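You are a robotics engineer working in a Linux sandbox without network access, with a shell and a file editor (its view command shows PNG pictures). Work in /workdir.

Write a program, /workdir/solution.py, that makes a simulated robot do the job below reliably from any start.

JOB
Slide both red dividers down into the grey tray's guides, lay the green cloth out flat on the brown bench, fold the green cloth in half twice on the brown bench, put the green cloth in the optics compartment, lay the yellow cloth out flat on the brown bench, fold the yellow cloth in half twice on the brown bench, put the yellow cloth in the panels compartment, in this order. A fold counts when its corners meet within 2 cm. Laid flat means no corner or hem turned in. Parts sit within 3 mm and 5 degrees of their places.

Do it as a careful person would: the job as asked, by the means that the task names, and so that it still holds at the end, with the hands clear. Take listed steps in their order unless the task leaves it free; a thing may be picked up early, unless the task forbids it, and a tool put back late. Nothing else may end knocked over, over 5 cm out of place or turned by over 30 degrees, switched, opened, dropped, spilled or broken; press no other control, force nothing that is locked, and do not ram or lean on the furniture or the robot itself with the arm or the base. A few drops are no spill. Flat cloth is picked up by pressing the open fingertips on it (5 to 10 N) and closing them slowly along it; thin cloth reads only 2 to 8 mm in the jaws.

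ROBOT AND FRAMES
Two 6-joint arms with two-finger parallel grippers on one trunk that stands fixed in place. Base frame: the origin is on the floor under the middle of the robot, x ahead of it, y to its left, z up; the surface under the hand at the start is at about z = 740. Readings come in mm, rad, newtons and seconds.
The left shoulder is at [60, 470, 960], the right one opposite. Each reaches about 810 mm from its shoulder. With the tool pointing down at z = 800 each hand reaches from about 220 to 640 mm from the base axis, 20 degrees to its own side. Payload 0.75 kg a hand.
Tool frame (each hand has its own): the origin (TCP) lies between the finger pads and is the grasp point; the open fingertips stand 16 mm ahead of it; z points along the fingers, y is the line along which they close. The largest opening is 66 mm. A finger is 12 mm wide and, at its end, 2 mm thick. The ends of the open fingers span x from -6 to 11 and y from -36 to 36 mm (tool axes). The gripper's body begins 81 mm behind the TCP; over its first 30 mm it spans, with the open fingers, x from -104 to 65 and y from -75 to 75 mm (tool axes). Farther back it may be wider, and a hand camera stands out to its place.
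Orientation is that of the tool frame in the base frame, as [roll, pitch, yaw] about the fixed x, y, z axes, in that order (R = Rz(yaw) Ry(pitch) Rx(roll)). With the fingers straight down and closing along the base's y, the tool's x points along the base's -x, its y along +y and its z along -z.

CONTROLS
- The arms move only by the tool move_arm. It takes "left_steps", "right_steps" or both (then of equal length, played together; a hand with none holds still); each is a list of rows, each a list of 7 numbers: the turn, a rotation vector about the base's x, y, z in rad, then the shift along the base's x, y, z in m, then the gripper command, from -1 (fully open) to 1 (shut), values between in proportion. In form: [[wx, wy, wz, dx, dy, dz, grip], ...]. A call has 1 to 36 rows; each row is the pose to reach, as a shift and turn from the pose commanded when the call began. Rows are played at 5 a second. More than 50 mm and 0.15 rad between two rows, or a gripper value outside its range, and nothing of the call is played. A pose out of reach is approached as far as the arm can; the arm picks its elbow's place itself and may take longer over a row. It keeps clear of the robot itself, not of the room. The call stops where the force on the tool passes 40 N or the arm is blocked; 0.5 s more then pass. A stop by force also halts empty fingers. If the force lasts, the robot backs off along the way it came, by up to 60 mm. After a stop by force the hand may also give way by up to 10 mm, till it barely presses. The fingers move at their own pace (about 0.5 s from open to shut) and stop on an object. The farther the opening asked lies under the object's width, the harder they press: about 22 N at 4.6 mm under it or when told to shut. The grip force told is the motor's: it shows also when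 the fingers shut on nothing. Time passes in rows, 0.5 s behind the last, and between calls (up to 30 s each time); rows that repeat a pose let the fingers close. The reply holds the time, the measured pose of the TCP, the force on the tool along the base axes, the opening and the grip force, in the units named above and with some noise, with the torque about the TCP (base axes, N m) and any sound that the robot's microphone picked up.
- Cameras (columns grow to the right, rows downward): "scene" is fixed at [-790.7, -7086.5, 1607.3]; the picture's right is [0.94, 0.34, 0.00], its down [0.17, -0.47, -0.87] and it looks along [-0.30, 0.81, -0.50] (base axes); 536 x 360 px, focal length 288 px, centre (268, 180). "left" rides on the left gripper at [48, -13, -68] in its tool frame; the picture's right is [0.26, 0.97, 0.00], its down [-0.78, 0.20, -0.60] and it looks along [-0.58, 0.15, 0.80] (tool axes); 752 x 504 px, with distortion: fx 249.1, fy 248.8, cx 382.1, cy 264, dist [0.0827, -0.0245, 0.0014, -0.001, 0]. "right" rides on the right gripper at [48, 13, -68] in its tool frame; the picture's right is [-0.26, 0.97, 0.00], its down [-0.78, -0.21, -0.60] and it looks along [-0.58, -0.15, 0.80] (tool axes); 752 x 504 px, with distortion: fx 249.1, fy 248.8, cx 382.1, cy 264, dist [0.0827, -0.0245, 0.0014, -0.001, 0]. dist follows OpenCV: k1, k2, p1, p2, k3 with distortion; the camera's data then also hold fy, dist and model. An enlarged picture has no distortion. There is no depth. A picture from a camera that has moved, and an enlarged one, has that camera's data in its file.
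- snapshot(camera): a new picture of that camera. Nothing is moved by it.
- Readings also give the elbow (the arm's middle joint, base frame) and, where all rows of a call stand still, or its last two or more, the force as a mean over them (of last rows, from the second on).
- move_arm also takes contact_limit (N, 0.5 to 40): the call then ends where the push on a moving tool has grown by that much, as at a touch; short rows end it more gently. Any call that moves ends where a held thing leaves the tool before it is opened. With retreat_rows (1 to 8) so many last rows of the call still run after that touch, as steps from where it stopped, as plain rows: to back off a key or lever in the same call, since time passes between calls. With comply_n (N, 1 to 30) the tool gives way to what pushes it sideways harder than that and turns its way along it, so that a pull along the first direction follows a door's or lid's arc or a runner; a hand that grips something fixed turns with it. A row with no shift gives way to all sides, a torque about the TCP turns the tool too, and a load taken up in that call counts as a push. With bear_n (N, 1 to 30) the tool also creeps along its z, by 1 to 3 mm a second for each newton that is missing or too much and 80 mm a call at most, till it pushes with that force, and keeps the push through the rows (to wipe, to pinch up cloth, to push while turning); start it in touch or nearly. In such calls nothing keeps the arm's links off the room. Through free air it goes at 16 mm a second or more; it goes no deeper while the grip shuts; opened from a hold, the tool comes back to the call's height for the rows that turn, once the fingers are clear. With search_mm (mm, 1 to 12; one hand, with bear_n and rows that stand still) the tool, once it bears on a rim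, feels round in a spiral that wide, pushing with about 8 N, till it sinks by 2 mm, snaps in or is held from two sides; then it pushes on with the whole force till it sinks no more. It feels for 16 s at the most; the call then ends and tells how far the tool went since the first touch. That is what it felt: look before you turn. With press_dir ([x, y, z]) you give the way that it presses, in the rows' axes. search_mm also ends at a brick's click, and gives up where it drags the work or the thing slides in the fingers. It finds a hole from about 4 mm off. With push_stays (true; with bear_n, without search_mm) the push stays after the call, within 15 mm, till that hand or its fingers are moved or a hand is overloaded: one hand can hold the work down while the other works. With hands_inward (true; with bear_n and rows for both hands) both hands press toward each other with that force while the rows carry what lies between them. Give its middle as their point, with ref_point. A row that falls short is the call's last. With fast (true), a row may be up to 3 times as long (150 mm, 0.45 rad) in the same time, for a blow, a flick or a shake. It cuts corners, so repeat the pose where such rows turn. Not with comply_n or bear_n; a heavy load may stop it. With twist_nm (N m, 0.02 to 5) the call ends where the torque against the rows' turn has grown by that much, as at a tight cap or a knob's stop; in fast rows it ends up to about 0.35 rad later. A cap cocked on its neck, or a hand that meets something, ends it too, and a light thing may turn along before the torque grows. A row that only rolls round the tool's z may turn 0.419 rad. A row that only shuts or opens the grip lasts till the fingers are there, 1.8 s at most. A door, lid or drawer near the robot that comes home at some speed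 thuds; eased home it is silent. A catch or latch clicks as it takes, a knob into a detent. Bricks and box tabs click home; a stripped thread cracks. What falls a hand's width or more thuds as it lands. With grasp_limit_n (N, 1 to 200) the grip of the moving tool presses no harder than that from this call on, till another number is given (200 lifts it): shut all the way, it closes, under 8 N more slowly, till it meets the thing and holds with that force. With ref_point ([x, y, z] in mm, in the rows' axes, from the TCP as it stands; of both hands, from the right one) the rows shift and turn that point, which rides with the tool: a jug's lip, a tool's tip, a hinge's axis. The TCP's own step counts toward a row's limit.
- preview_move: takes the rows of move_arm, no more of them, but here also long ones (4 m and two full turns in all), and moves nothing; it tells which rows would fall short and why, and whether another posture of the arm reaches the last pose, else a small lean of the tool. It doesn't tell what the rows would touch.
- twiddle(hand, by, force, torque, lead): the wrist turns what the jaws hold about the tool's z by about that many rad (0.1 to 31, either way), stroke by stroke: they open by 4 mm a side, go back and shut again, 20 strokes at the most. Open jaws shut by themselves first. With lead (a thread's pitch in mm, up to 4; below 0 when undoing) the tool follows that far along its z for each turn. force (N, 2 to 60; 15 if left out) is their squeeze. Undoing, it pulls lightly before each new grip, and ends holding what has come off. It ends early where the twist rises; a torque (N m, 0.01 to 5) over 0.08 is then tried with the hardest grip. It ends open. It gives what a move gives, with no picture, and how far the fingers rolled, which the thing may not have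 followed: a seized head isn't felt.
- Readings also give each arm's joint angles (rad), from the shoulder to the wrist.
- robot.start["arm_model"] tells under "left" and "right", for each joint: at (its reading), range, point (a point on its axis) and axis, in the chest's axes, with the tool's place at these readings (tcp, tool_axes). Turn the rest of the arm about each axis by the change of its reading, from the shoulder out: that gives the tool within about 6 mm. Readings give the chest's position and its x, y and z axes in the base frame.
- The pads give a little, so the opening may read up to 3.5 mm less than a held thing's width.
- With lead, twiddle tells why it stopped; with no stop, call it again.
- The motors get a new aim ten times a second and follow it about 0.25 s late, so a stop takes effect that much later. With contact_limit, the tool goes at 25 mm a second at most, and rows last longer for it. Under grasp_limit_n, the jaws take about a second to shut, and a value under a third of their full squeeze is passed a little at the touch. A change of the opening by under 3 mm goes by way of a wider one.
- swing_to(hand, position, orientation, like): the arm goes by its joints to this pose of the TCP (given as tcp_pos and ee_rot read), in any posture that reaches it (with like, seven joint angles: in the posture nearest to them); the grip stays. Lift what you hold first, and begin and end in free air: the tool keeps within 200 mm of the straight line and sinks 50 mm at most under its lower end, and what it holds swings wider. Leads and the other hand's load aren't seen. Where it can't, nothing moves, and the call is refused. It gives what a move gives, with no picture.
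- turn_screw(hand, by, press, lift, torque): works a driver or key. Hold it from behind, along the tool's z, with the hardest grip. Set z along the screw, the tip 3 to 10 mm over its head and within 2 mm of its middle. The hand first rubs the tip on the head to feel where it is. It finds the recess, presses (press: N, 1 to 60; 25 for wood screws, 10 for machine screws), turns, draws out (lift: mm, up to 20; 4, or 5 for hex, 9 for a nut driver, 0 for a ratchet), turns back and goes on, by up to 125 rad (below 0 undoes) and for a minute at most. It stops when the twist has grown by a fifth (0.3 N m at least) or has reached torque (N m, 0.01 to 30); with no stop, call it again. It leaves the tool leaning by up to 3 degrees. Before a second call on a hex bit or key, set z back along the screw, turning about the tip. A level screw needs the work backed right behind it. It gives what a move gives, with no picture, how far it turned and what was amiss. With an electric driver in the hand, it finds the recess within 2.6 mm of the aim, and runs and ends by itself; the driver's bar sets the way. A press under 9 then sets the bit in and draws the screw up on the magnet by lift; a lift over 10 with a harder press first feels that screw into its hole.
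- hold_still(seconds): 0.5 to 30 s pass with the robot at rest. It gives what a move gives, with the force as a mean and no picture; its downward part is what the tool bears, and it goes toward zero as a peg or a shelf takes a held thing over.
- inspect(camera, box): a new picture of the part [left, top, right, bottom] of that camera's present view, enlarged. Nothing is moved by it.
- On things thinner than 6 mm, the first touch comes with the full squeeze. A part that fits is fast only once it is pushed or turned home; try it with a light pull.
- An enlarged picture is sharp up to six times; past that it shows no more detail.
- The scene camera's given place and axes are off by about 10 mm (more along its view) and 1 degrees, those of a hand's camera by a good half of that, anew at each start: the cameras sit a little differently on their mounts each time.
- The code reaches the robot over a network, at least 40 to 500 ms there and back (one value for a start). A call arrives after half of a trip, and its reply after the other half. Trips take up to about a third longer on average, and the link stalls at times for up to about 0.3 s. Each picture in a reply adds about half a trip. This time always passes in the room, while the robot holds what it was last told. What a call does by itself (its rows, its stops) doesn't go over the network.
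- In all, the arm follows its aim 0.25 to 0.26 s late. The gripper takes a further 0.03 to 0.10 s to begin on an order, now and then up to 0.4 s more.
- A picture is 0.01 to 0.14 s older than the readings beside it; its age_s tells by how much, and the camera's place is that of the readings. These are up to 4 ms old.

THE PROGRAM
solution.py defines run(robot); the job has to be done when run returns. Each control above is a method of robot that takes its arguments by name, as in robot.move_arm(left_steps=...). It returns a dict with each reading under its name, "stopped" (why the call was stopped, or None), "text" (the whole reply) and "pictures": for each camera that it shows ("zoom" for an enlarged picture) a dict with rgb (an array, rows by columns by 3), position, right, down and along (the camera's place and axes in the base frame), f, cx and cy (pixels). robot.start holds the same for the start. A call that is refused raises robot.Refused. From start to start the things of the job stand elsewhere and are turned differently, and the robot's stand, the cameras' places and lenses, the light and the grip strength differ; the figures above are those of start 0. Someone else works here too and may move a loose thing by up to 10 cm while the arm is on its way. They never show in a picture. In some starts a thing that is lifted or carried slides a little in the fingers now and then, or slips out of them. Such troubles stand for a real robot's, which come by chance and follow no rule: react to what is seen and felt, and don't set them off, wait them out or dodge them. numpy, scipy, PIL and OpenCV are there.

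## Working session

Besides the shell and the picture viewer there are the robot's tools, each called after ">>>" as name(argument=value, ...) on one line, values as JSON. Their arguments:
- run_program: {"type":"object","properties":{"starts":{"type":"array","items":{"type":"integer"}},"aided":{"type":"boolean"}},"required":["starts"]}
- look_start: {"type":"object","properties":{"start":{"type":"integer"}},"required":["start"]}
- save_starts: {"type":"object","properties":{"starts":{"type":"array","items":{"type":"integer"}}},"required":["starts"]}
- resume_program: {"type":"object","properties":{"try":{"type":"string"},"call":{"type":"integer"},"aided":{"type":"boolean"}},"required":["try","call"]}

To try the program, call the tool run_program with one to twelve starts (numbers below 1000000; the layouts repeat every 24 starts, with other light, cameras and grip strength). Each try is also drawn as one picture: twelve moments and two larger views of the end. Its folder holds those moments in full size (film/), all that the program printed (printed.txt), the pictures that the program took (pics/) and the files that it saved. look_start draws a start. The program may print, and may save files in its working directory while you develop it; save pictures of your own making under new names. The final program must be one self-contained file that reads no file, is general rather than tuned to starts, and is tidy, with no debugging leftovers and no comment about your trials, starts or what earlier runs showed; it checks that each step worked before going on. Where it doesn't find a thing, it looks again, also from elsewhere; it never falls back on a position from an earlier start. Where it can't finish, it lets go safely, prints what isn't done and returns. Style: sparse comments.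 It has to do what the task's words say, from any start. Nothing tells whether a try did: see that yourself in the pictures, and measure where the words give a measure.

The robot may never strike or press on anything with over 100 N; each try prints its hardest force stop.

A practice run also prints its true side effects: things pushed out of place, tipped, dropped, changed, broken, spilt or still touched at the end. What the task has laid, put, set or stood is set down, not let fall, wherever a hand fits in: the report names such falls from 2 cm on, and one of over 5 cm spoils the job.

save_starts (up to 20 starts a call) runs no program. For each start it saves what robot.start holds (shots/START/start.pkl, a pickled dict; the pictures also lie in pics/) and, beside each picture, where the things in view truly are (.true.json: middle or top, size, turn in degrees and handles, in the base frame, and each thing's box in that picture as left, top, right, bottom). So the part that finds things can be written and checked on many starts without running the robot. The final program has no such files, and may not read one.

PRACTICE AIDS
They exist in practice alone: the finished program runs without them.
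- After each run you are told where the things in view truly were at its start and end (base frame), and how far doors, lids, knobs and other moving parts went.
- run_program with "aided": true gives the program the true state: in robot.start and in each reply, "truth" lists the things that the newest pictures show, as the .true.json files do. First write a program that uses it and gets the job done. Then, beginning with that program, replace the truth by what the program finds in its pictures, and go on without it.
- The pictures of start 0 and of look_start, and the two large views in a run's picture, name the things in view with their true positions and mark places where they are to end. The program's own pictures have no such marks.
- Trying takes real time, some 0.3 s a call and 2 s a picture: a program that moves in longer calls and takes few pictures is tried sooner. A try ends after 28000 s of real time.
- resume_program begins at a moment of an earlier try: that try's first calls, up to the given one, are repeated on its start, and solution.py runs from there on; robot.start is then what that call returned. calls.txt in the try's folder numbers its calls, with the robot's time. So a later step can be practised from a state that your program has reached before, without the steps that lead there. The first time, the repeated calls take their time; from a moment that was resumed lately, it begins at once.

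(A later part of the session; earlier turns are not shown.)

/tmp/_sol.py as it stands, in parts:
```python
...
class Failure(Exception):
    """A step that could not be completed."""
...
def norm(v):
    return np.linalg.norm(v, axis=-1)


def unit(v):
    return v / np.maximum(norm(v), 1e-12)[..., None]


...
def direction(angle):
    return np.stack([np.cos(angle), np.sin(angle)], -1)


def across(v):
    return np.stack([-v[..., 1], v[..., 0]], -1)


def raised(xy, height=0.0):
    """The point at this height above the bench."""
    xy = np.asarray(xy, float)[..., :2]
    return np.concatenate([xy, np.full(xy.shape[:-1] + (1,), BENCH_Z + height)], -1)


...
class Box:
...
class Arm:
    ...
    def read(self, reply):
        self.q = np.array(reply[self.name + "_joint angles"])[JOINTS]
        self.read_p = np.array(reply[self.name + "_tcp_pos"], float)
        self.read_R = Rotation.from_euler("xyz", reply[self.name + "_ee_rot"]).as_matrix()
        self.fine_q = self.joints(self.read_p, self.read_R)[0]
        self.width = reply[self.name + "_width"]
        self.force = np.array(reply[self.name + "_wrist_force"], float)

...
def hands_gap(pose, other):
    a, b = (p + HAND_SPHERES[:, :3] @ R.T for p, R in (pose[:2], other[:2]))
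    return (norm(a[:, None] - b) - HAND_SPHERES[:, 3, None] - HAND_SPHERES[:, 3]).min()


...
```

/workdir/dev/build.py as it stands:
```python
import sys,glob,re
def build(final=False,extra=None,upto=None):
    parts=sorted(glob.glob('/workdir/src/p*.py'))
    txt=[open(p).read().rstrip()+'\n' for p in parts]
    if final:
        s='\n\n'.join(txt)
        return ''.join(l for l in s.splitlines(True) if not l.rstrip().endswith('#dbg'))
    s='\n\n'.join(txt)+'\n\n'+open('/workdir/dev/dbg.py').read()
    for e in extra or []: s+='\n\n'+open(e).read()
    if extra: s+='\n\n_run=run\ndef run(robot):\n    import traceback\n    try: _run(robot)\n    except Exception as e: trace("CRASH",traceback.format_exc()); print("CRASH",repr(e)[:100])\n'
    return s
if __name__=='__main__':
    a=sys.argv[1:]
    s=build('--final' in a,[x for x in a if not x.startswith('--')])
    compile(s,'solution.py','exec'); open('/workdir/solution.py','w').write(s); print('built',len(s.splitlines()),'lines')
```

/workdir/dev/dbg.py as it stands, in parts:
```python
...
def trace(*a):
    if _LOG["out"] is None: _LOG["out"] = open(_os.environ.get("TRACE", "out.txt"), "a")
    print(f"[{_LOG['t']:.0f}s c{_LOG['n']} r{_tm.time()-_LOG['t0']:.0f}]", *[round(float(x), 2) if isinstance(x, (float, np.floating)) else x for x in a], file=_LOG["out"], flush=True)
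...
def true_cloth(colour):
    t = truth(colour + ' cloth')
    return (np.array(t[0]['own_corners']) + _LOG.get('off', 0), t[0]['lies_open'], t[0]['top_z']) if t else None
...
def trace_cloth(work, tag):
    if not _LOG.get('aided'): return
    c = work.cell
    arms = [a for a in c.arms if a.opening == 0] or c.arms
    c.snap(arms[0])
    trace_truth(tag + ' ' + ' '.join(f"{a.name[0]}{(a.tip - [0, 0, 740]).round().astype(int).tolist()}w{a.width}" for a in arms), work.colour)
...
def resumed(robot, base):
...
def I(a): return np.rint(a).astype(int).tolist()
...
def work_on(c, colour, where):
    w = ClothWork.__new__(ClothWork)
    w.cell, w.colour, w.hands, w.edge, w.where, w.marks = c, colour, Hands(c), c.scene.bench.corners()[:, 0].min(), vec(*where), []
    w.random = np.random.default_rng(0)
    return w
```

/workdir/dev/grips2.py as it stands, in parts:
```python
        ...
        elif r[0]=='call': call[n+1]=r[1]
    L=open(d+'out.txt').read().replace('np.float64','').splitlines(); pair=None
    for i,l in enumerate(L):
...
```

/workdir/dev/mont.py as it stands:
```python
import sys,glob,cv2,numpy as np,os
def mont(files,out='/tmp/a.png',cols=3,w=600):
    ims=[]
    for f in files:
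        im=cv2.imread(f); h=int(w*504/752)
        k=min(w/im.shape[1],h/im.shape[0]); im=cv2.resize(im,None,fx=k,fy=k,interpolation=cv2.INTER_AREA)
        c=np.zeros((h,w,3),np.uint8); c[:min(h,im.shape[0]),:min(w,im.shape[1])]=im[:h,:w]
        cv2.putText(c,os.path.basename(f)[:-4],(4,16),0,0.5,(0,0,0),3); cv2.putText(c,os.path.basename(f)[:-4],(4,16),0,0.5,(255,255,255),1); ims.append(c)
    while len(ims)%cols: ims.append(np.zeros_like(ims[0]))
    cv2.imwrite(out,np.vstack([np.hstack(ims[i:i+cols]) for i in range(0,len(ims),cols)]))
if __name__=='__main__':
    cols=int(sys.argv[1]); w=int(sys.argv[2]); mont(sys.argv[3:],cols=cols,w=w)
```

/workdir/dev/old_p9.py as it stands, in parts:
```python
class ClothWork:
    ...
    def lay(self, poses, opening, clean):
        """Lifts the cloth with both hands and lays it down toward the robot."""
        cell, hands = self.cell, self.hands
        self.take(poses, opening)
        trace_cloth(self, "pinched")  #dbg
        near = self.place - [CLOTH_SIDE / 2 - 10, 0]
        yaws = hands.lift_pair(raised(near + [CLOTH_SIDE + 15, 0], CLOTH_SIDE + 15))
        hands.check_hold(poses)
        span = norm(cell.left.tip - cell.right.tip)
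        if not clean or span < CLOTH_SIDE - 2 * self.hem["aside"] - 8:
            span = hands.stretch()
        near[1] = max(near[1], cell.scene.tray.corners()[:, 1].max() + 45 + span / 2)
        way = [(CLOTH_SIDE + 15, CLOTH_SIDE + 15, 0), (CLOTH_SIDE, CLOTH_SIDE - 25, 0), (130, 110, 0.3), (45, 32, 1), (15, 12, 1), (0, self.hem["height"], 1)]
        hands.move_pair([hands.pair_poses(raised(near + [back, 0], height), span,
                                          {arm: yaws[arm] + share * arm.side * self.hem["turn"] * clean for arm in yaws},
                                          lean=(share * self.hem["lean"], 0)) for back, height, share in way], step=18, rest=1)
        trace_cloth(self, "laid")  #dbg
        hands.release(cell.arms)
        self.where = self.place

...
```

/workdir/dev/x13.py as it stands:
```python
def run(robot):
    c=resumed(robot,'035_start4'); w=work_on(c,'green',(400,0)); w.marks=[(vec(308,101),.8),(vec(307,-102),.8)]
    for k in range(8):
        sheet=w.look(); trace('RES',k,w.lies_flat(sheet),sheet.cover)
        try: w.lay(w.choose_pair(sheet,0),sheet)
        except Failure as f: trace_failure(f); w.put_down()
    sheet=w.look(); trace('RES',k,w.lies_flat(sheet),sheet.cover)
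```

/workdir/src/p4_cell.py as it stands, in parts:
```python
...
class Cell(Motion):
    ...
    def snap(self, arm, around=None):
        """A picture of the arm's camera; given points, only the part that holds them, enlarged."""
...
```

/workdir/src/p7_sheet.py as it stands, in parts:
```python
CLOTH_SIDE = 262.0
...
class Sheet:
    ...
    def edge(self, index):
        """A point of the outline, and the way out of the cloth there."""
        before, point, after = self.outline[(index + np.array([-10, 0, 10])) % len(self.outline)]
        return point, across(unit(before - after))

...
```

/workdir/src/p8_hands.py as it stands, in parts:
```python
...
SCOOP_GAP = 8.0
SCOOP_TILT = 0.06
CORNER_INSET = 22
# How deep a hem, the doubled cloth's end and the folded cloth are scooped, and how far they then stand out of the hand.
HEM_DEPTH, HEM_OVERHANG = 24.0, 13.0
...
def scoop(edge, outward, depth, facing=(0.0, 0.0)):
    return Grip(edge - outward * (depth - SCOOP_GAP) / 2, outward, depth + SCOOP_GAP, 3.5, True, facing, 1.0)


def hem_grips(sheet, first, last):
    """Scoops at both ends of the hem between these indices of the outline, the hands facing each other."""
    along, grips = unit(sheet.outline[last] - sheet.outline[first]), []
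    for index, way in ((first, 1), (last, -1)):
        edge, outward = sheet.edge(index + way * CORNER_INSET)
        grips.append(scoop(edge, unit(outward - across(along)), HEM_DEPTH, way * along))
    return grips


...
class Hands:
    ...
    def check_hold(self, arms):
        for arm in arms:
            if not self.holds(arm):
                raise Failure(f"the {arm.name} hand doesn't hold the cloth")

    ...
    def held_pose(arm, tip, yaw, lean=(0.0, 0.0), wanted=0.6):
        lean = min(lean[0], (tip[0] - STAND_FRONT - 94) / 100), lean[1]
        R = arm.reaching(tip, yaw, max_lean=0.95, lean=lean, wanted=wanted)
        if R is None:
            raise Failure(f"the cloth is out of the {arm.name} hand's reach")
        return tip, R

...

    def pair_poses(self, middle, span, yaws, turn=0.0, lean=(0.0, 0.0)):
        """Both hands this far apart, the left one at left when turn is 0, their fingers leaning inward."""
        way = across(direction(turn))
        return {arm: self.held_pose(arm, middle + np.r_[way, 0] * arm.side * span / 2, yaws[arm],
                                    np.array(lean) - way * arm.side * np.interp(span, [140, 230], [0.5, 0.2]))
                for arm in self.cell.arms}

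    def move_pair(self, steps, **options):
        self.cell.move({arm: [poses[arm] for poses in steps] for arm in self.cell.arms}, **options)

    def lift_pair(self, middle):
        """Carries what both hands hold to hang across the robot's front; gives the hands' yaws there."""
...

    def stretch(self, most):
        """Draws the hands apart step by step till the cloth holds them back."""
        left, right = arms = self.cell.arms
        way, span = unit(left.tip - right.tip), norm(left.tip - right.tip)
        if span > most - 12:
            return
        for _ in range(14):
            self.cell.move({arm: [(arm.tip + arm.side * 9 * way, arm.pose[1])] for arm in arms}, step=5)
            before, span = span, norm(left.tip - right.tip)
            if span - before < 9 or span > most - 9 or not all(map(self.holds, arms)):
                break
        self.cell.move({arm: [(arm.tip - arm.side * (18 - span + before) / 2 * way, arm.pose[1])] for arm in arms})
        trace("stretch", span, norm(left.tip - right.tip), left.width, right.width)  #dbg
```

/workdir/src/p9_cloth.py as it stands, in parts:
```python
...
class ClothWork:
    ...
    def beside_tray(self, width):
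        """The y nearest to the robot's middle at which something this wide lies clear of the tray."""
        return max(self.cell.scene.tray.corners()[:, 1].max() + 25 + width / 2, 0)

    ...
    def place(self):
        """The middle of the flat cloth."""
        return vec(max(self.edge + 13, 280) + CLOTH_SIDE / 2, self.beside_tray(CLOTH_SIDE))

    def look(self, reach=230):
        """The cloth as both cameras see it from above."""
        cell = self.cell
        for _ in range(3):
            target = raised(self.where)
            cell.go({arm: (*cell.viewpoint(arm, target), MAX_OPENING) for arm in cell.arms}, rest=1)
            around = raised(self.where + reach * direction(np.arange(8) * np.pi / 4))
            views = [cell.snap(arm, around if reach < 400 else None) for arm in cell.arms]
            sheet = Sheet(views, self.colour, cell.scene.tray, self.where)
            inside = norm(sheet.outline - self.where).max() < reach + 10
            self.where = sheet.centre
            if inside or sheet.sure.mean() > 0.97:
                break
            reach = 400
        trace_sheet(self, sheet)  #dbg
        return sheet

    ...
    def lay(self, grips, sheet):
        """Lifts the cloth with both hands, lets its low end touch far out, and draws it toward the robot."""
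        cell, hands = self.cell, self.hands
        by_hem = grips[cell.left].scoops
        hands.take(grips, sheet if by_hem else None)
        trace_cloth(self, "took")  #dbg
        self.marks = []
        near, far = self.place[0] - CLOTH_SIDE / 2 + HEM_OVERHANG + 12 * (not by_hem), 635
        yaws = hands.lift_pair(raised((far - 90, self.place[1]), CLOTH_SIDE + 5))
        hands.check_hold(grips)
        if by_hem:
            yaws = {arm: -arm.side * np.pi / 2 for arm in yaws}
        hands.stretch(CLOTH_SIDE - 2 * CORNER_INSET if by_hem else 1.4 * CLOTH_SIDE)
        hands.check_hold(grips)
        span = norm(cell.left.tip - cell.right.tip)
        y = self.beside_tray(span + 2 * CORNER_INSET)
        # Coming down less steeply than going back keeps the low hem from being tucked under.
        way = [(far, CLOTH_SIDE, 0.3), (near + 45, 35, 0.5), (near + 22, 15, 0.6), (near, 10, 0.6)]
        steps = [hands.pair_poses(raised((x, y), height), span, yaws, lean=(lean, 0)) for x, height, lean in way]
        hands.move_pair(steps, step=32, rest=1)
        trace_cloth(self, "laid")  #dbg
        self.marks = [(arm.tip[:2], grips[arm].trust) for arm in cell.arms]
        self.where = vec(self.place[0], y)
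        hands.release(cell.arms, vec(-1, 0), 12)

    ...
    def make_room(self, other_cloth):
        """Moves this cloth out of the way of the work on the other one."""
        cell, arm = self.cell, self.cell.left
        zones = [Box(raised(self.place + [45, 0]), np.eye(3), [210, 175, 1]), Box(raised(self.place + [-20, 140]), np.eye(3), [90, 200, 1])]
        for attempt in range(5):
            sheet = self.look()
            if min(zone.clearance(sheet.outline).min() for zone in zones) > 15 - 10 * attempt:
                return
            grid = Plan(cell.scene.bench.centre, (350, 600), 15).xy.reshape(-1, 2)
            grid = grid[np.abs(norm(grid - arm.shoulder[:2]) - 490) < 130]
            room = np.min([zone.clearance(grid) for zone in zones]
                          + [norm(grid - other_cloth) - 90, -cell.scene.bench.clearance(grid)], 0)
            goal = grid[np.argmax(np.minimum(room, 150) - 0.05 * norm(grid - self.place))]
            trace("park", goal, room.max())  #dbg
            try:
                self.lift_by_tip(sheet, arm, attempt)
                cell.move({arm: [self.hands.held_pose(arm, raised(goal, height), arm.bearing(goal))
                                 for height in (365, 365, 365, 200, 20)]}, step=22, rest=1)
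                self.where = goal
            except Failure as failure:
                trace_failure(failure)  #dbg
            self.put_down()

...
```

```bash
cd /workdir; grep -v "shift\|lifted" runs/038_start4/out.txt | sed 's/np.float64//g' | cut -c1-175 | head -60; python dev/sheets.py 5 380 038_start4
```

```text
[360s c3 r3] look green area 0.965 sure 1.00 sides [251. 251. 257. 262.] gaps [3.2 1.1 0.6 4.2] [[537, 127], [287, 145], [251, -103], [506, -133]]
[360s c3 r3]    truth [[535, 122, 11], [274, 144, 9], [248, -112, 4], [504, -131, 1]] 0.94 17.0
[360s c3 r3] pair 2.35 [([500.0, -109.0], 32.0, 1.0), ([527.0, 101.0], 32.0, 1.0)]
[373s c11 r16] closed [([0.3, -0.1, 3.3], 1.5), ([0.1, 3.1, 2.3], 1.8)]
[375s c12 r18] took [('l', 1.5, -83, (0.31)), ('r', 1.8, 83, (0.16))]
[375s c13 r19] took l[504, 95, 20]w1.5 r[476, -109, 15]w1.8 [[494, 106, 29], [290, 149, 7], [241, -108, 3], [475, -128, 12]] 0.83 30.0
[383s c16 r34] laid l[298, 105, 10]w1.5 r[295, -103, 11]w1.8 [[292, 129, 1], [513, 118, 1], [509, -147, 1], [297, -118, 4]] 0.88 20.0
[389s c21 r40] look green area 0.916 sure 1.00 sides [244. 260. 234. 260.] gaps [2.7 5.  6.  2.7] [[530, 118], [286, 128], [288, -132], [522, -143]]
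[389s c21 r40]    truth [[289, 129, 1], [513, 118, 1], [508, -147, 1], [291, -118, 9]] 0.89 12.0
[389s c21 r40] pair 2.72 [([515.0, -123.0], 32.0, 1.0), ([521.0, 97.0], 32.0, 1.0)]
[402s c29 r55] closed [([1.4, -0.6, 3.9], 1.3), ([1.0, 0.3, 2.4], 1.9)]
[403s c30 r57] took [('l', 1.3, -88, (0.31)), ('r', 1.9, 91, (0.16))]
[403s c31 r58] took l[499, 99, 13]w1.3 r[491, -123, 15]w1.9 [[295, 133, 1], [488, 115, 1], [492, -140, 14], [291, -114, 8]] 0.81 29.0
[412s c34 r75] laid l[296, 110, 9]w1.2 r[296, -110, 9]w1.9 [[496, 157, 10], [310, 117, 1], [296, -128, 9], [511, -87, 1]] 0.85 23.0
[418s c39 r82] look green area 0.944 sure 1.00 sides [250. 265. 244. 261.] gaps [ 2.4 24.5  3.  10.5] [[497, 159], [248, 131], [281, -132], [523, -101]]
[418s c39 r82]    truth [[496, 157, 10], [285, 106, 27], [274, -128, 14], [510, -87, 1]] 0.93 27.0
[418s c39 r82] pair 1.06 [([512.0, -58.0], 32.0, 1.0), ([493.0, 134.0], 32.0, 1.0)]
[431s c47 r97] closed [([3.9, 0.7, 1.5], 1.3), ([3.7, -0.5, 4.3], 1.8)]
[432s c48 r99] took [('l', 1.3, -78, (0.06)), ('r', 1.8, 80, (0.45))]
[432s c49 r101] took l[471, 129, 16]w1.3 r[488, -54, 16]w1.8 [[457, 147, 32], [293, 124, 27], [277, -120, 14], [486, -88, 15]] 0.83 32.0
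[438s c52 r113] stretch 189.08 186.36 1.3 1.8
[438s c52 r113] FAIL the hands would meet < lay move_pair move
[449s c59 r136] look green area 0.295 sure 1.00 sides [105. 238.  68. 251.] gaps [ 4.9 17.7  0.6 10. ] [[591, 112], [486, 112], [497, -126], [564, -137]]
[449s c59 r136]    truth [[573, 112, 14], [539, 111, 2], [493, -124, 1], [542, -124, 2]] 0.31 32.0
[464s c63 r159] closed [([4.2, 1.6, 5.2], 6.1)]
[465s c64 r163] took [('l', 1.9, -16, (0.45))]
[473s c67 r180] hang 245.92
[486s c73 r204] look green area 0.389 sure 1.00 sides [ 93. 228. 133. 259.] gaps [20.2 16.2  2.4  3.2] [[452, 218], [359, 228], [307, 6], [432, -40]]
[486s c73 r204]    truth [[437, 208, 1], [404, 129, 1], [435, -49, 3], [369, -5, 9]] 0.41 31.0
[486s c73 r204] pair 0.7 [([399.0, 198.0], 44, 0.23), ([342.0, 22.0], 44, 0.4)]
[502s c78 r228] closed [([-1.5, -3.0, 3.4], 5.5), ([2.0, 0.9, 4.4], 2.1)]
[504s c79 r231] took [('l', 1.9, -78, (0.3)), ('r', 2.1, 33, (0.3))]
[504s c80 r232] took l[398, 199, 17]w1.9 r[339, 20, 15]w2.1 [[415, 218, 1], [416, 126, 3], [430, -56, 4], [361, -1, 9]] 0.36 34.0
[510s c83 r246] stretch 189.55 187.49 1.8 1.9
[514s c85 r258] laid l[310, 94, 13]w1.6 r[307, -95, 11]w1.9 [[320, 121, 4], [459, 81, 1], [455, -163, 12], [331, -91, 1]] 0.68 28.0
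[521s c90 r267] look green area 0.696 sure 1.00 sides [204. 261. 166. 256.] gaps [21.3  6.8  1.1  1.6] [[501, 87], [301, 129], [291, -132], [454, -164]]
[521s c90 r267]    truth [[341, 123, 10], [459, 81, 1], [453, -163, 10], [335, -106, 1]] 0.69 26.0
[521s c90 r267] pair 1.63 [([309.0, 102.0], 32.0, 1.0), ([295.0, -111.0], 32.0, 1.0)]
[533s c98 r284] closed [([-6.6, -2.7, 1.5], 2.2), ([-3.5, 3.2, 3.9], 1.9)]
[535s c99 r287] took [('l', 2.2, -96, (0.06)), ('r', 1.9, 86, (0.31))]
[535s c100 r288] took l[331, 99, 20]w2.2 r[318, -114, 18]w1.9 [[351, 122, 5], [454, 72, 1], [439, -174, 3], [344, -104, 7]] 0.57 42.0
[544s c103 r313] laid l[297, 108, 9]w2.2 r[297, -106, 12]w1.9 [[316, 136, 1], [440, 76, 4], [451, -151, 5], [324, -94, 6]] 0.66 33.0
[547s c105 r319] CRASH Traceback (most recent call last):
  File "solution.py", line 2069, in run
    try: _run(robot)
         ~~~~^^^^^^^
  File "solution.py", line 2058, in run
    sheet=w.spread(); trace('RES flat',spread_of(w.colour))
  File "solution.py", line 1865, in spread
    raise Failure(f"the {self.colour} cloth doesn't lie flat")
<run_path>.Failure: the green cloth doesn't lie flat
```

View /tmp/a.png

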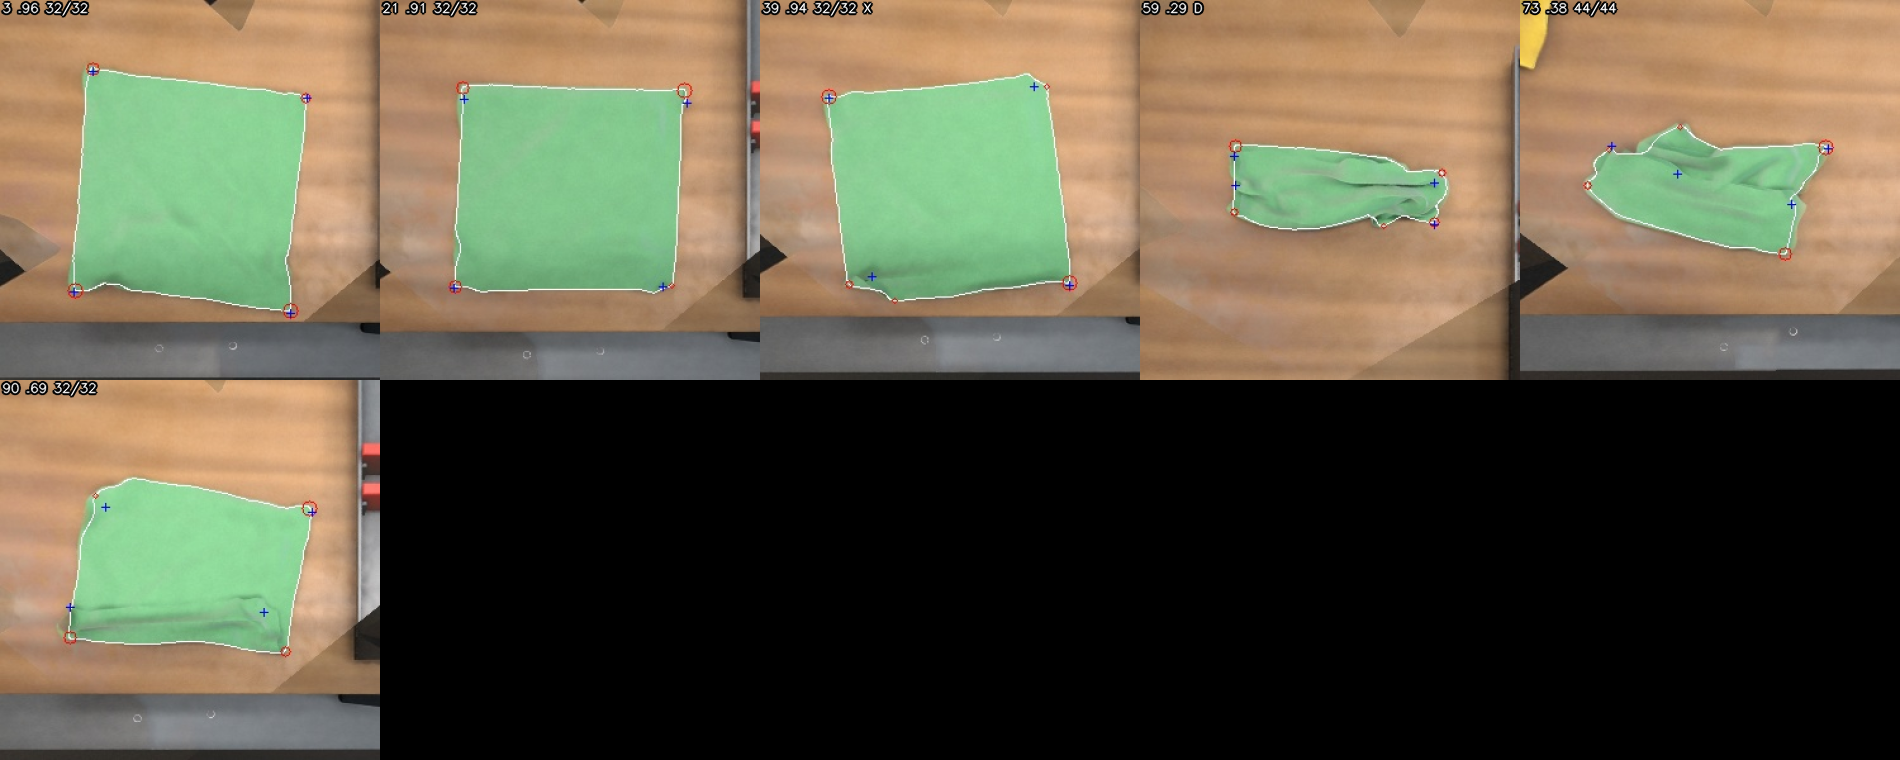

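```bash
cd /workdir; sed -n 194,202p runs/038_start4/calls.txt; cat > dev/x14.py <<'EOF'
def corners_now(c):
    c.snap(c.left); t=true_cloth('green')
    if t is None: c.snap(c.right); t=true_cloth('green')
    return t[0]-[0,0,740],t[1],t[2]-740
def run(robot):
    c=resumed(robot,'038_start4'); w=work_on(c,'green',(400,0)); h=w.hands
    yaws={a:-a.side*np.pi/2 for a in c.arms}; span=norm(c.left.tip-c.right.tip); near=293
    def P(x,z,lean=0.3): return h.pair_poses(raised((x,0),z),span,yaws,lean=(lean,0))
    tail=[(near+45,35,.5),(near+22,15,.6),(near,10,.6)]
    V={'same':(545,267,[(635,262)]+tail,dict(step=32)),
       'slow':(635,275,tail,dict(step=12)),
       'pause32':(635,275,tail,dict(step=32)),
       'graze':(635,275,[(620,232),(550,218)]+tail,dict(step=18)),
       'fling70':(450,275,[(635,275),(near+70,60,.5)]+tail[1:],dict(step=70,turn=.3,fast=True)),
       'fling110':(420,275,[(635,262),(near+70,50,.5)]+tail[1:],dict(step=110,turn=.3,fast=True)),
       'same2':(545,267,[(635,262)]+tail,dict(step=32))}
    for k,(name,(x0,z0,way,opt)) in enumerate(V.items()):
        h.move_pair(([P(380,150)] if k else [])+[P(x0,z0)],step=30,rest=6 if k else 1)
        hang=corners_now(c)[0]; low=np.argsort(hang[:,2])[:2]; low=low[np.argsort(-hang[low,1])]; tips=I(c.left.tip-[0,0,740])
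        h.move_pair([P(*x) for x in way],rest=2,**opt)
        t=corners_now(c)
        trace('RES',name,tips,'hang',I(hang[low]),'laid',I(t[0][low]),'sep',round(norm(t[0][low[0]]-t[0][low[1]])),t[1],c.left.width,c.right.width)
EOF
python dev/build.py dev/x14.py
```

```text
194 368.4 s move_arm
195 369.9 s move_arm
196 373.1 s move_arm
197 374.6 s move_arm
198 374.7 s snapshot
199 378.1 s move_arm
200 382.8 s move_arm
201 382.9 s snapshot
202 384.5 s move_arm
built 2083 lines
```

>>> resume_program(try="038_start4", call=199, aided=true)

```text
start 4: the program ran to its end; ended at 446 s after 29 calls; force stops 0; side effects: optics cloth is still touched; picture: runs/039_start4/film.png
truly, at the start (base frame, mm): divider middle [348.0, -4.0, 762.0], turned 78.0 degrees; divider middle [535.0, -49.0, 762.0], turned 160.0 degrees; green cloth middle [342.0, 351.0, 758.0], its own corners [[341.0, 342.0, 740.0], [301.0, 293.0, 761.0], [333.0, 328.0, 807.0], [436.0, 407.0, 741.0]], 26% lying open; brown bench top [585.0, 0.0, 740.0], turned -90.0 degrees; optics compartment top [365.0, -310.0, 744.0], turned -90.0 degrees; yellow cloth middle [586.0, 267.0, 756.0], its own corners [[526.0, 355.0, 746.0], [574.0, 286.0, 740.0], [597.0, 140.0, 741.0], [635.0, 279.0, 750.0]], 22% lying open; panels compartment top [589.0, -310.0, 744.0], turned -90.0 degrees; cloth tray middle [477.0, -310.0, 757.0], turned -90.0 degrees
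truly, at the end (base frame, mm): green cloth middle [411.0, -4.0, 742.0], its own corners [[288.0, 126.0, 741.0], [541.0, 128.0, 741.0], [542.0, -139.0, 743.0], [294.0, -116.0, 741.0]], 95% lying open; brown bench top [585.0, 0.0, 740.0], turned -90.0 degrees; cloth tray middle [477.0, -310.0, 757.0], turned -90.0 degrees
```

```bash
cd /workdir; grep "RES\|STOP\|TEXT\|CRASH\|Error\|Failure" runs/039_start4/out.txt | cut -c1-200 | head -30
```

```text
[384s c4 r34] RES same [550, 106, 270] hang [[543, 134, 19], [534, -125, 9]] laid [[508, 120, 1], [511, -145, 1]] sep 265 0.86 1.5 1.8
[399s c9 r59] RES slow [633, 105, 274] hang [[629, 134, 32], [618, -127, 19]] laid [[508, 119, 1], [506, -147, 1]] sep 266 0.86 1.5 1.8
[409s c13 r78] RES pause32 [636, 107, 276] hang [[634, 137, 34], [618, -124, 21]] laid [[508, 122, 1], [514, -143, 1]] sep 265 0.89 1.5 1.8
[421s c17 r102] RES graze [635, 107, 279] hang [[635, 139, 37], [619, -122, 20]] laid [[543, 111, 1], [512, -144, 1]] sep 257 0.88 1.5 1.8
[428s c21 r116] RES fling70 [451, 103, 275] hang [[454, 123, 23], [438, -138, 25]] laid [[547, 126, 1], [544, -140, 5]] sep 266 0.97 1.5 1.8
[436s c25 r130] RES fling110 [419, 105, 268] hang [[415, 125, 14], [400, -138, 18]] laid [[509, 127, 1], [515, -140, 1]] sep 267 0.9 1.5 1.8
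[445s c29 r153] RES same2 [546, 108, 268] hang [[548, 133, 18], [537, -131, 13]] laid [[542, 129, 1], [543, -138, 3]] sep 267 0.95 1.5 1.8
```

```bash
cd /workdir; ls runs/039_start4/pics | tail -32 | grep png | tr '\n' ' '; F=$(ls runs/039_start4/pics/*left.png | sort -V | tail -14); python dev/mont.py 3 640 $(echo "$F" | sed -n '1p;2p;3p;9p;10p;13p')
```

```text
243_left.png 245_left.png 247_left.png 250_left.png 253_left.png 255_left.png 257_left.png 259_left.png 261_left.png 264_left.png 266_left.png 268_left.png 270_left.png 272_left.png 
```

View /tmp/a.png

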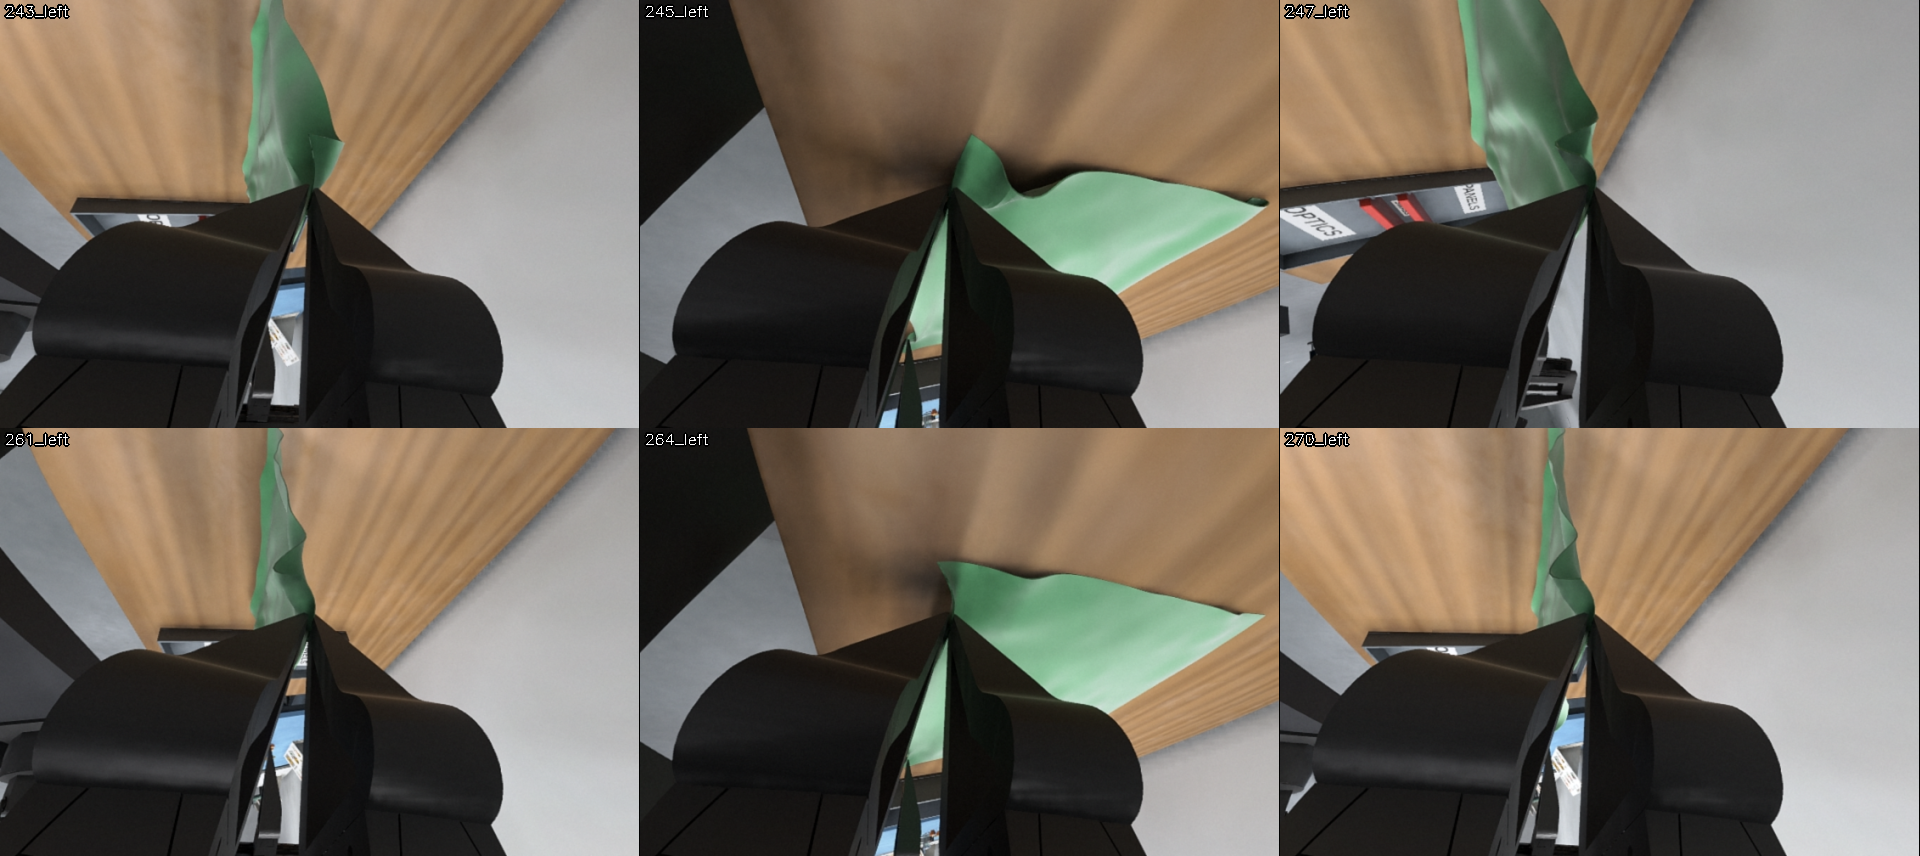

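```bash
cd /workdir; python - <<'EOF'
import cv2,numpy as np,glob
fs=[f'runs/039_start4/pics/{n}_left.png' for n in (243,253,257,261,266,270)]
f7=sorted(glob.glob('runs/037_start4/pics/*left.png'),key=lambda p:int(p.split('/')[-1].split('_')[0]))[-20:]
fs+=[f7[i] for i in (0,2,4,8)]
ims=[cv2.resize(cv2.imread(f)[0:240,240:440],None,fx=1.9,fy=1.9) for f in fs]
for i,f in zip(ims,fs): cv2.putText(i,f[5:8]+' '+f.split('/')[-1][:3],(4,20),0,0.6,(255,255,255),2)
cv2.imwrite('/tmp/a.png',np.vstack([np.hstack(ims[:5]),np.hstack(ims[5:])]))
EOF
```

```text
(no output)
```

View /tmp/a.png

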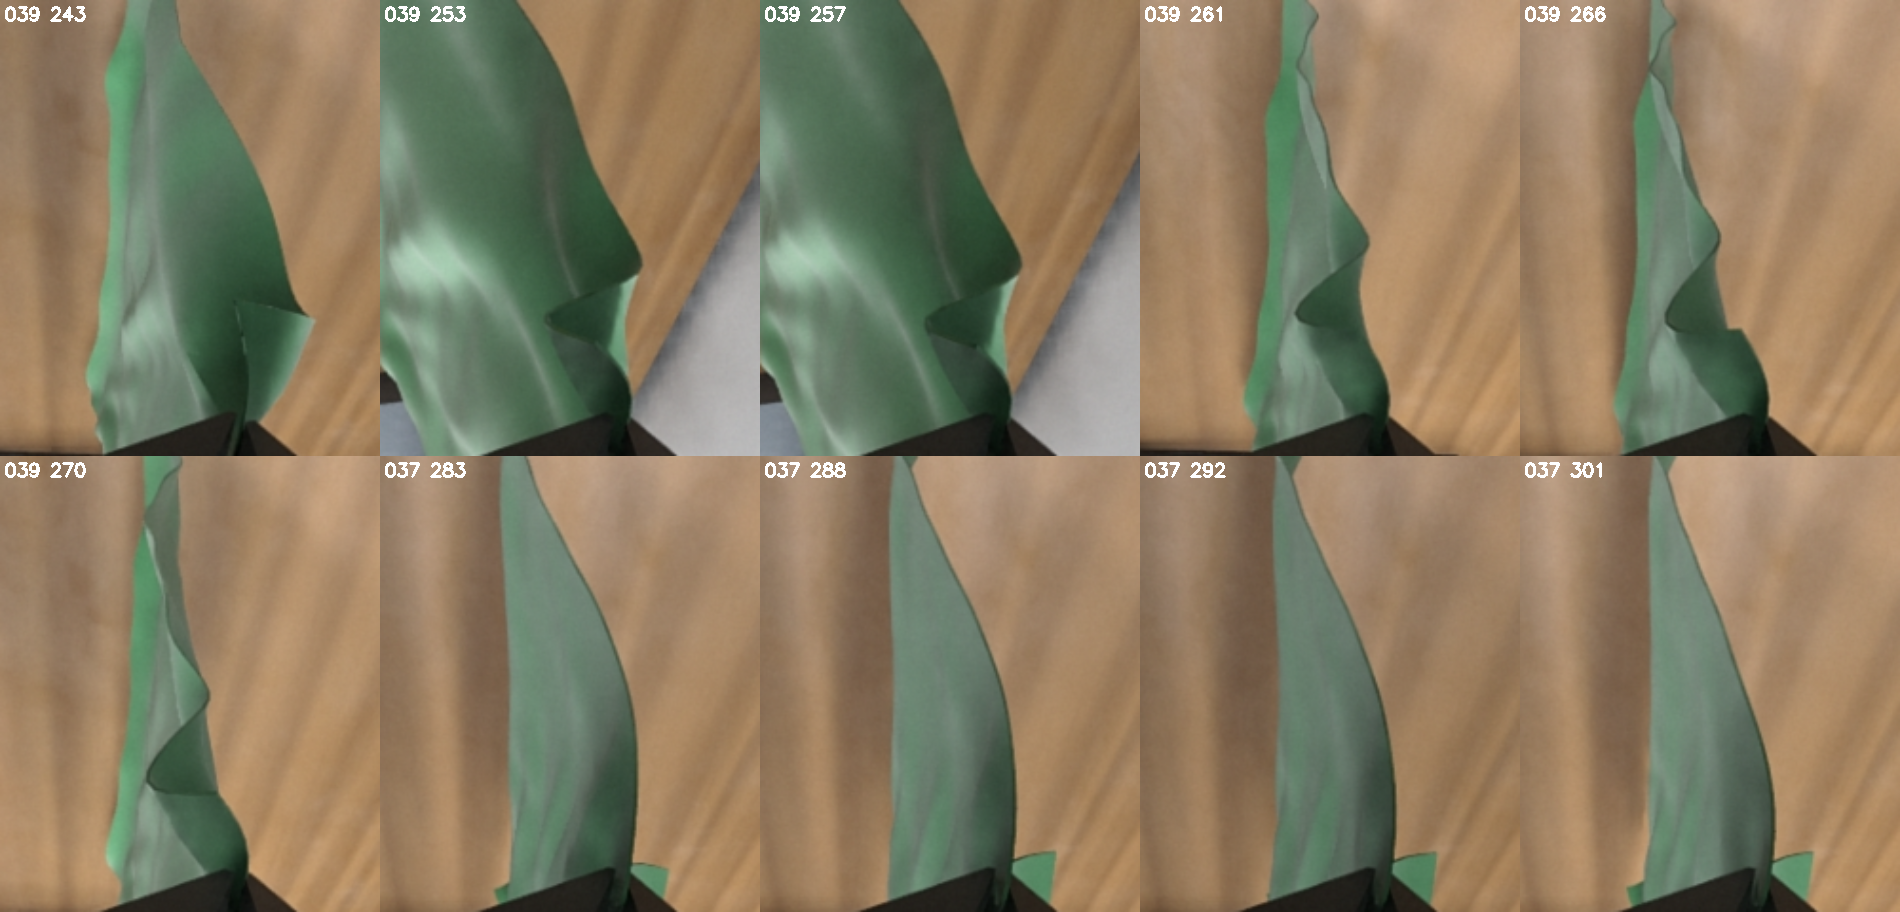

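```bash
mkdir -p /tmp/ch; cd /tmp/ch; cat > chain.py <<'EOF'
import numpy as np, itertools
def sim(rowsets,Ls,tau,delay,damp,dt=0.002,n=16):
    """rowsets: (B,R,2) hand x,z per row. Returns tip angle (deg, + = pointing away) when the tip first touches, min over next 0.1 s, time."""
    B,R,_=rowsets.shape; seg=Ls/n
    p=np.zeros((B,n+1,2)); p[:,:,0]=rowsets[:,:1,0]; p[:,:,1]=rowsets[:,:1,1]-seg[:,None]*np.arange(n+1); v=np.zeros_like(p)
    h1=rowsets[:,0].copy(); h2=h1.copy(); td=np.full(B,np.nan); ang=np.full(B,np.nan); xs=np.full(B,np.nan); amax=np.zeros(B)
    for k in range(int((R*0.2+0.3)/dt)):
        t=k*dt; s=np.clip(np.ceil((t-delay)/0.1-1e-9)/2,0,R-1); i=int(min(s,R-2)); aim=rowsets[:,i]+(s-i)*(rowsets[:,i+1]-rowsets[:,i])
        h1+=(aim-h1)*dt/tau; h2+=(h1-h2)*dt/tau
        v[:,:,1]-=9810*dt; v*=1-damp*dt; q=p+v*dt; q[:,0]=h2
        # exact chain projection (tridiagonal), two rounds
        for _ in range(2):
            d=q[:,1:]-q[:,:-1]; l=np.linalg.norm(d,axis=2); u=d/l[...,None]
            A=np.zeros((B,n,n)); ii=np.arange(n); A[:,ii,ii]=2; A[:,0,0]=1; c=-(u[:,1:]*u[:,:-1]).sum(2); A[:,ii[1:],ii[:-1]]=c; A[:,ii[:-1],ii[1:]]=c
            lam=np.linalg.solve(A,(l-seg[:,None])[...,None])*u
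            q[:,1:]-=lam; q[:,1:-1]+=lam[:,1:]
        v=(q-p)/dt; p=q
        v[:,1:-1]+=0.05*(v[:,2:]+v[:,:-2]-2*v[:,1:-1])
        d=p[:,-1]-p[:,-4]; a=np.degrees(np.arctan2(d[:,0],-d[:,1])); amax=np.where(np.isnan(td),np.maximum(amax,abs(a)),amax)
        new=np.isnan(td)&(p[:,1:,1].min(1)<0); td[new]=t; ang[new]=a[new]; xs[new]=p[new,-1,0]
    return ang,td,xs,amax
def pad(r,R=11): return np.array(list(r)+[r[-1]]*(R-len(r)),float)
def lin(a,b,n): return [tuple(np.array(a)+(np.array(b)-np.array(a))*k/n) for k in range(1,n+1)]
if __name__=='__main__':
    C={'same':[(545,267)]+lin((545,267),(635,262),3)+lin((635,262),(338,35),12)[:7],
       'fling70':[(450,275)]+lin((450,275),(635,275),3)+lin((635,275),(363,60),5),
       'fling110':[(420,275)]+lin((420,275),(635,262),2)+lin((635,262),(363,50),3)}
    for x0,nf,z1,pause,nb in itertools.product((380,450),(2,3),(275,300),(None,0,40,80),(3,4)):
        r=[(x0,280)]+lin((x0,280),(630,z1),nf); z=z1
        if pause is not None: z=z1-pause; r+=[(630,z)]
        C[f'x0={x0} nf={nf} z={z1} p={pause} nb={nb}']=r+lin((630,z),(360,50),nb)
    names=list(C); rs=np.array([pad(C[k]) for k in names]); out=[]
    for L,(tau,delay) in itertools.product((250,225),((0.09,0.07),(0.05,0.15))):
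        out.append(sim(rs,np.full(len(rs),float(L)),tau,delay,1.0))
    A=np.array([o[0] for o in out]).T; X=np.array([o[2] for o in out]).T; M=np.array([o[3] for o in out]).T
    for i in [0,1,2]+list(np.argsort(-np.nan_to_num(A,nan=-99).min(1))[:14]): print(names[i].ljust(34),A[i].round(),X[i].round(),M[i].max().round())
EOF
time python chain.py
```

```text
same                               [ 19.  25.  -6. -11.] [661. 668. 578. 574.] 27.0
fling70                            [42. 58. 25. 38.] [670. 664. 620. 622.] 60.0
fling110                           [-5.  4. 63. 81.] [600. 632. 651. 633.] 103.0
x0=380 nf=2 z=275 p=None nb=3      [68. 84. 64. 82.] [673. 652. 637. 619.] 111.0
x0=380 nf=2 z=300 p=None nb=3      [67. 82. 62. 79.] [661. 641. 626. 610.] 114.0
x0=450 nf=2 z=275 p=None nb=3      [64. 83. 59. 76.] [677. 660. 640. 626.] 96.0
x0=380 nf=3 z=275 p=None nb=3      [65. 94. 57. 84.] [674. 653. 636. 620.] 94.0
x0=450 nf=2 z=300 p=None nb=3      [62. 80. 56. 72.] [662. 649. 626. 616.] 98.0
x0=380 nf=3 z=300 p=None nb=3      [64. 92. 51. 80.] [657. 637. 619. 606.] 96.0
x0=380 nf=2 z=275 p=None nb=4      [57. 68. 51. 64.] [681. 669. 642. 634.] 100.0
x0=450 nf=3 z=300 p=None nb=3      [56. 81. 49. 73.] [657. 643. 619. 609.] 81.0
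x0=380 nf=2 z=275 p=40 nb=3        [51. 53. 48. 53.] [718. 715. 675. 676.] 68.0
x0=380 nf=2 z=300 p=80 nb=3        [49. 48. 48. 49.] [730. 732. 688. 691.] 69.0
x0=450 nf=3 z=275 p=None nb=3      [46. 79. 52. 76.] [680. 661. 637. 624.] 80.0
x0=450 nf=2 z=275 p=None nb=4      [54. 67. 46. 58.] [680. 674. 641. 638.] 84.0
x0=380 nf=2 z=300 p=40 nb=3        [51. 55. 44. 52.] [693. 693. 651. 653.] 68.0
x0=380 nf=2 z=275 p=0 nb=3         [53. 63. 44. 55.] [680. 678. 639. 639.] 68.0
real	0m2.174s
user	0m2.242s
sys	0m0.016s
```

```bash
cd /workdir; python - <<'EOF'
p='src/p8_hands.py'; s=open(p).read()
s=s.replace("CORNER_INSET = 22","CORNER_INSET = 13")
s=s.replace("edge, outward = sheet.edge(index + way * CORNER_INSET)\n        grips.append(scoop(edge, unit(outward - across(along)), HEM_DEPTH, way * along))",
 "edge, outward = sheet.edge(index + way * CORNER_INSET)[0], sheet.edge(index + way * 24)[1]\n        grips.append(scoop(edge, unit(outward - across(along)), HEM_DEPTH, way * along))")
a=s.index('    def pair_poses'); b=s.index('    def move_pair')
s=s[:a]+'''    def pair_poses(self, middle, span, yaws, turn=0.0, lean=(0.0, 0.0)):
        """Both hands this far apart, the left one at left when turn is 0, their fingers leaning inward."""
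        way = across(direction(turn))
        for inward in np.interp(span, [140, 230], [0.5, 0.2]) + np.arange(5) * 0.1:
            poses = {arm: self.held_pose(arm, middle + np.r_[way, 0] * arm.side * span / 2, yaws[arm],
                                         np.array(lean) - way * arm.side * inward) for arm in self.cell.arms}
            if hands_gap(*poses.values()) > 22:
                break
        return poses

'''+s[b:]
s=s.replace('''    def stretch(self, most):''','''    def fling(self, y, near, yaws):
        """Swings the hanging cloth forward and brings it down, trailing, so that no hem is tucked under."""
        span = norm(self.cell.left.tip - self.cell.right.tip)
        way = [(FLING_START, 280, 0.4), (505, 288, 0.5), (625, 295, 0.6), (625, 225, 0.6), (538, 166, 0.55), (451, 107, 0.5),
               (near + 70, 48, 0.5), (near + 22, 16, 0.6), (near, 10, 0.6)]
        for share in (1, 0.6, 0.3, 0):
            with suppress(Failure):
                steps = [self.pair_poses(raised((x, y), height), span, {arm: share * yaws[arm] for arm in yaws}, lean=(lean, 0))
                         for x, height, lean in way]
                if min(hands_gap(*poses.values()) for poses in steps) > 15:
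                    break
        else:
            raise Failure("the hands can't swing the cloth")
        self.move_pair(steps[:1], rest=2)
        self.move_pair(steps[1:-2], step=135, turn=0.4, fast=True)
        self.move_pair(steps[-2:], step=18, rest=1)

    def stretch(self, most):''')
s=s.replace("SCOOP_TILT = 0.06\n","SCOOP_TILT = 0.06\nFLING_START = 385.0\n")
open(p,'w').write(s)
p='src/p9_cloth.py'; s=open(p).read()
a=s.index('        near, far = self.place[0]'); b=s.index('        trace_cloth(self, "laid")')
s=s[:a]+'''        yaws = hands.lift_pair(raised((FLING_START, self.place[1]), 280))
        hands.check_hold(grips)
        if by_hem:
            yaws = {arm: -arm.side * np.pi / 2 for arm in yaws}
        hands.stretch(CLOTH_SIDE - 2 * CORNER_INSET if by_hem else 1.4 * CLOTH_SIDE)
        hands.check_hold(grips)
        y = self.beside_tray(norm(cell.left.tip - cell.right.tip) + 2 * CORNER_INSET)
        hands.fling(y, self.place[0] - CLOTH_SIDE / 2 + HEM_OVERHANG + 12 * (not by_hem), yaws)
'''+s[b:]
s=s.replace("Lifts the cloth with both hands, lets its low end touch far out, and draws it toward the robot.","Lifts the cloth with both hands and lays it down toward the robot.")
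s=s.replace("Box(raised(self.place + [45, 0]), np.eye(3), [210, 175, 1])","Box(raised(self.place + [100, 0]), np.eye(3), [265, 170, 1])")
open(p,'w').write(s)
EOF
sed -i 's/range(8)/range(7)/' dev/x13.py; python dev/build.py dev/x13.py
```

```text
built 2084 lines
```

>>> resume_program(try="035_start4", call=185, aided=true)

```text
start 4: the program ran to its end; ended at 547 s after 121 calls; force stops 0; side effects: optics cloth is still touched; picture: runs/040_start4/film.png
truly, at the start (base frame, mm): divider middle [348.0, -4.0, 762.0], turned 78.0 degrees; divider middle [535.0, -49.0, 762.0], turned 160.0 degrees; green cloth middle [342.0, 351.0, 758.0], its own corners [[341.0, 342.0, 740.0], [301.0, 293.0, 761.0], [333.0, 328.0, 807.0], [436.0, 407.0, 741.0]], 26% lying open; brown bench top [585.0, 0.0, 740.0], turned -90.0 degrees; optics compartment top [365.0, -310.0, 744.0], turned -90.0 degrees; yellow cloth middle [586.0, 267.0, 756.0], its own corners [[526.0, 355.0, 746.0], [574.0, 286.0, 740.0], [597.0, 140.0, 741.0], [635.0, 279.0, 750.0]], 22% lying open; panels compartment top [589.0, -310.0, 744.0], turned -90.0 degrees; cloth tray middle [477.0, -310.0, 757.0], turned -90.0 degrees
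truly, at the end (base frame, mm): divider middle [498.0, -310.0, 766.0], turned 90.0 degrees; divider middle [456.0, -310.0, 766.0], turned 90.0 degrees; green cloth middle [328.0, 53.0, 896.0], its own corners [[319.0, -8.0, 847.0], [321.0, 58.0, 1091.0], [320.0, 63.0, 831.0], [338.0, 21.0, 741.0]], 17% lying open; brown bench top [585.0, 0.0, 740.0], turned -90.0 degrees; optics compartment top [365.0, -310.0, 744.0], turned -90.0 degrees; yellow cloth middle [591.0, 338.0, 754.0], its own corners [[582.0, 351.0, 740.0], [589.0, 335.0, 741.0], [650.0, 283.0, 741.0], [620.0, 352.0, 748.0]], 20% lying open; panels compartment top [589.0, -310.0, 744.0], turned -90.0 degrees; cloth tray middle [477.0, -310.0, 757.0], turned -90.0 degrees
CRASH TypeError("'NoneType' object is not subscriptable")
```

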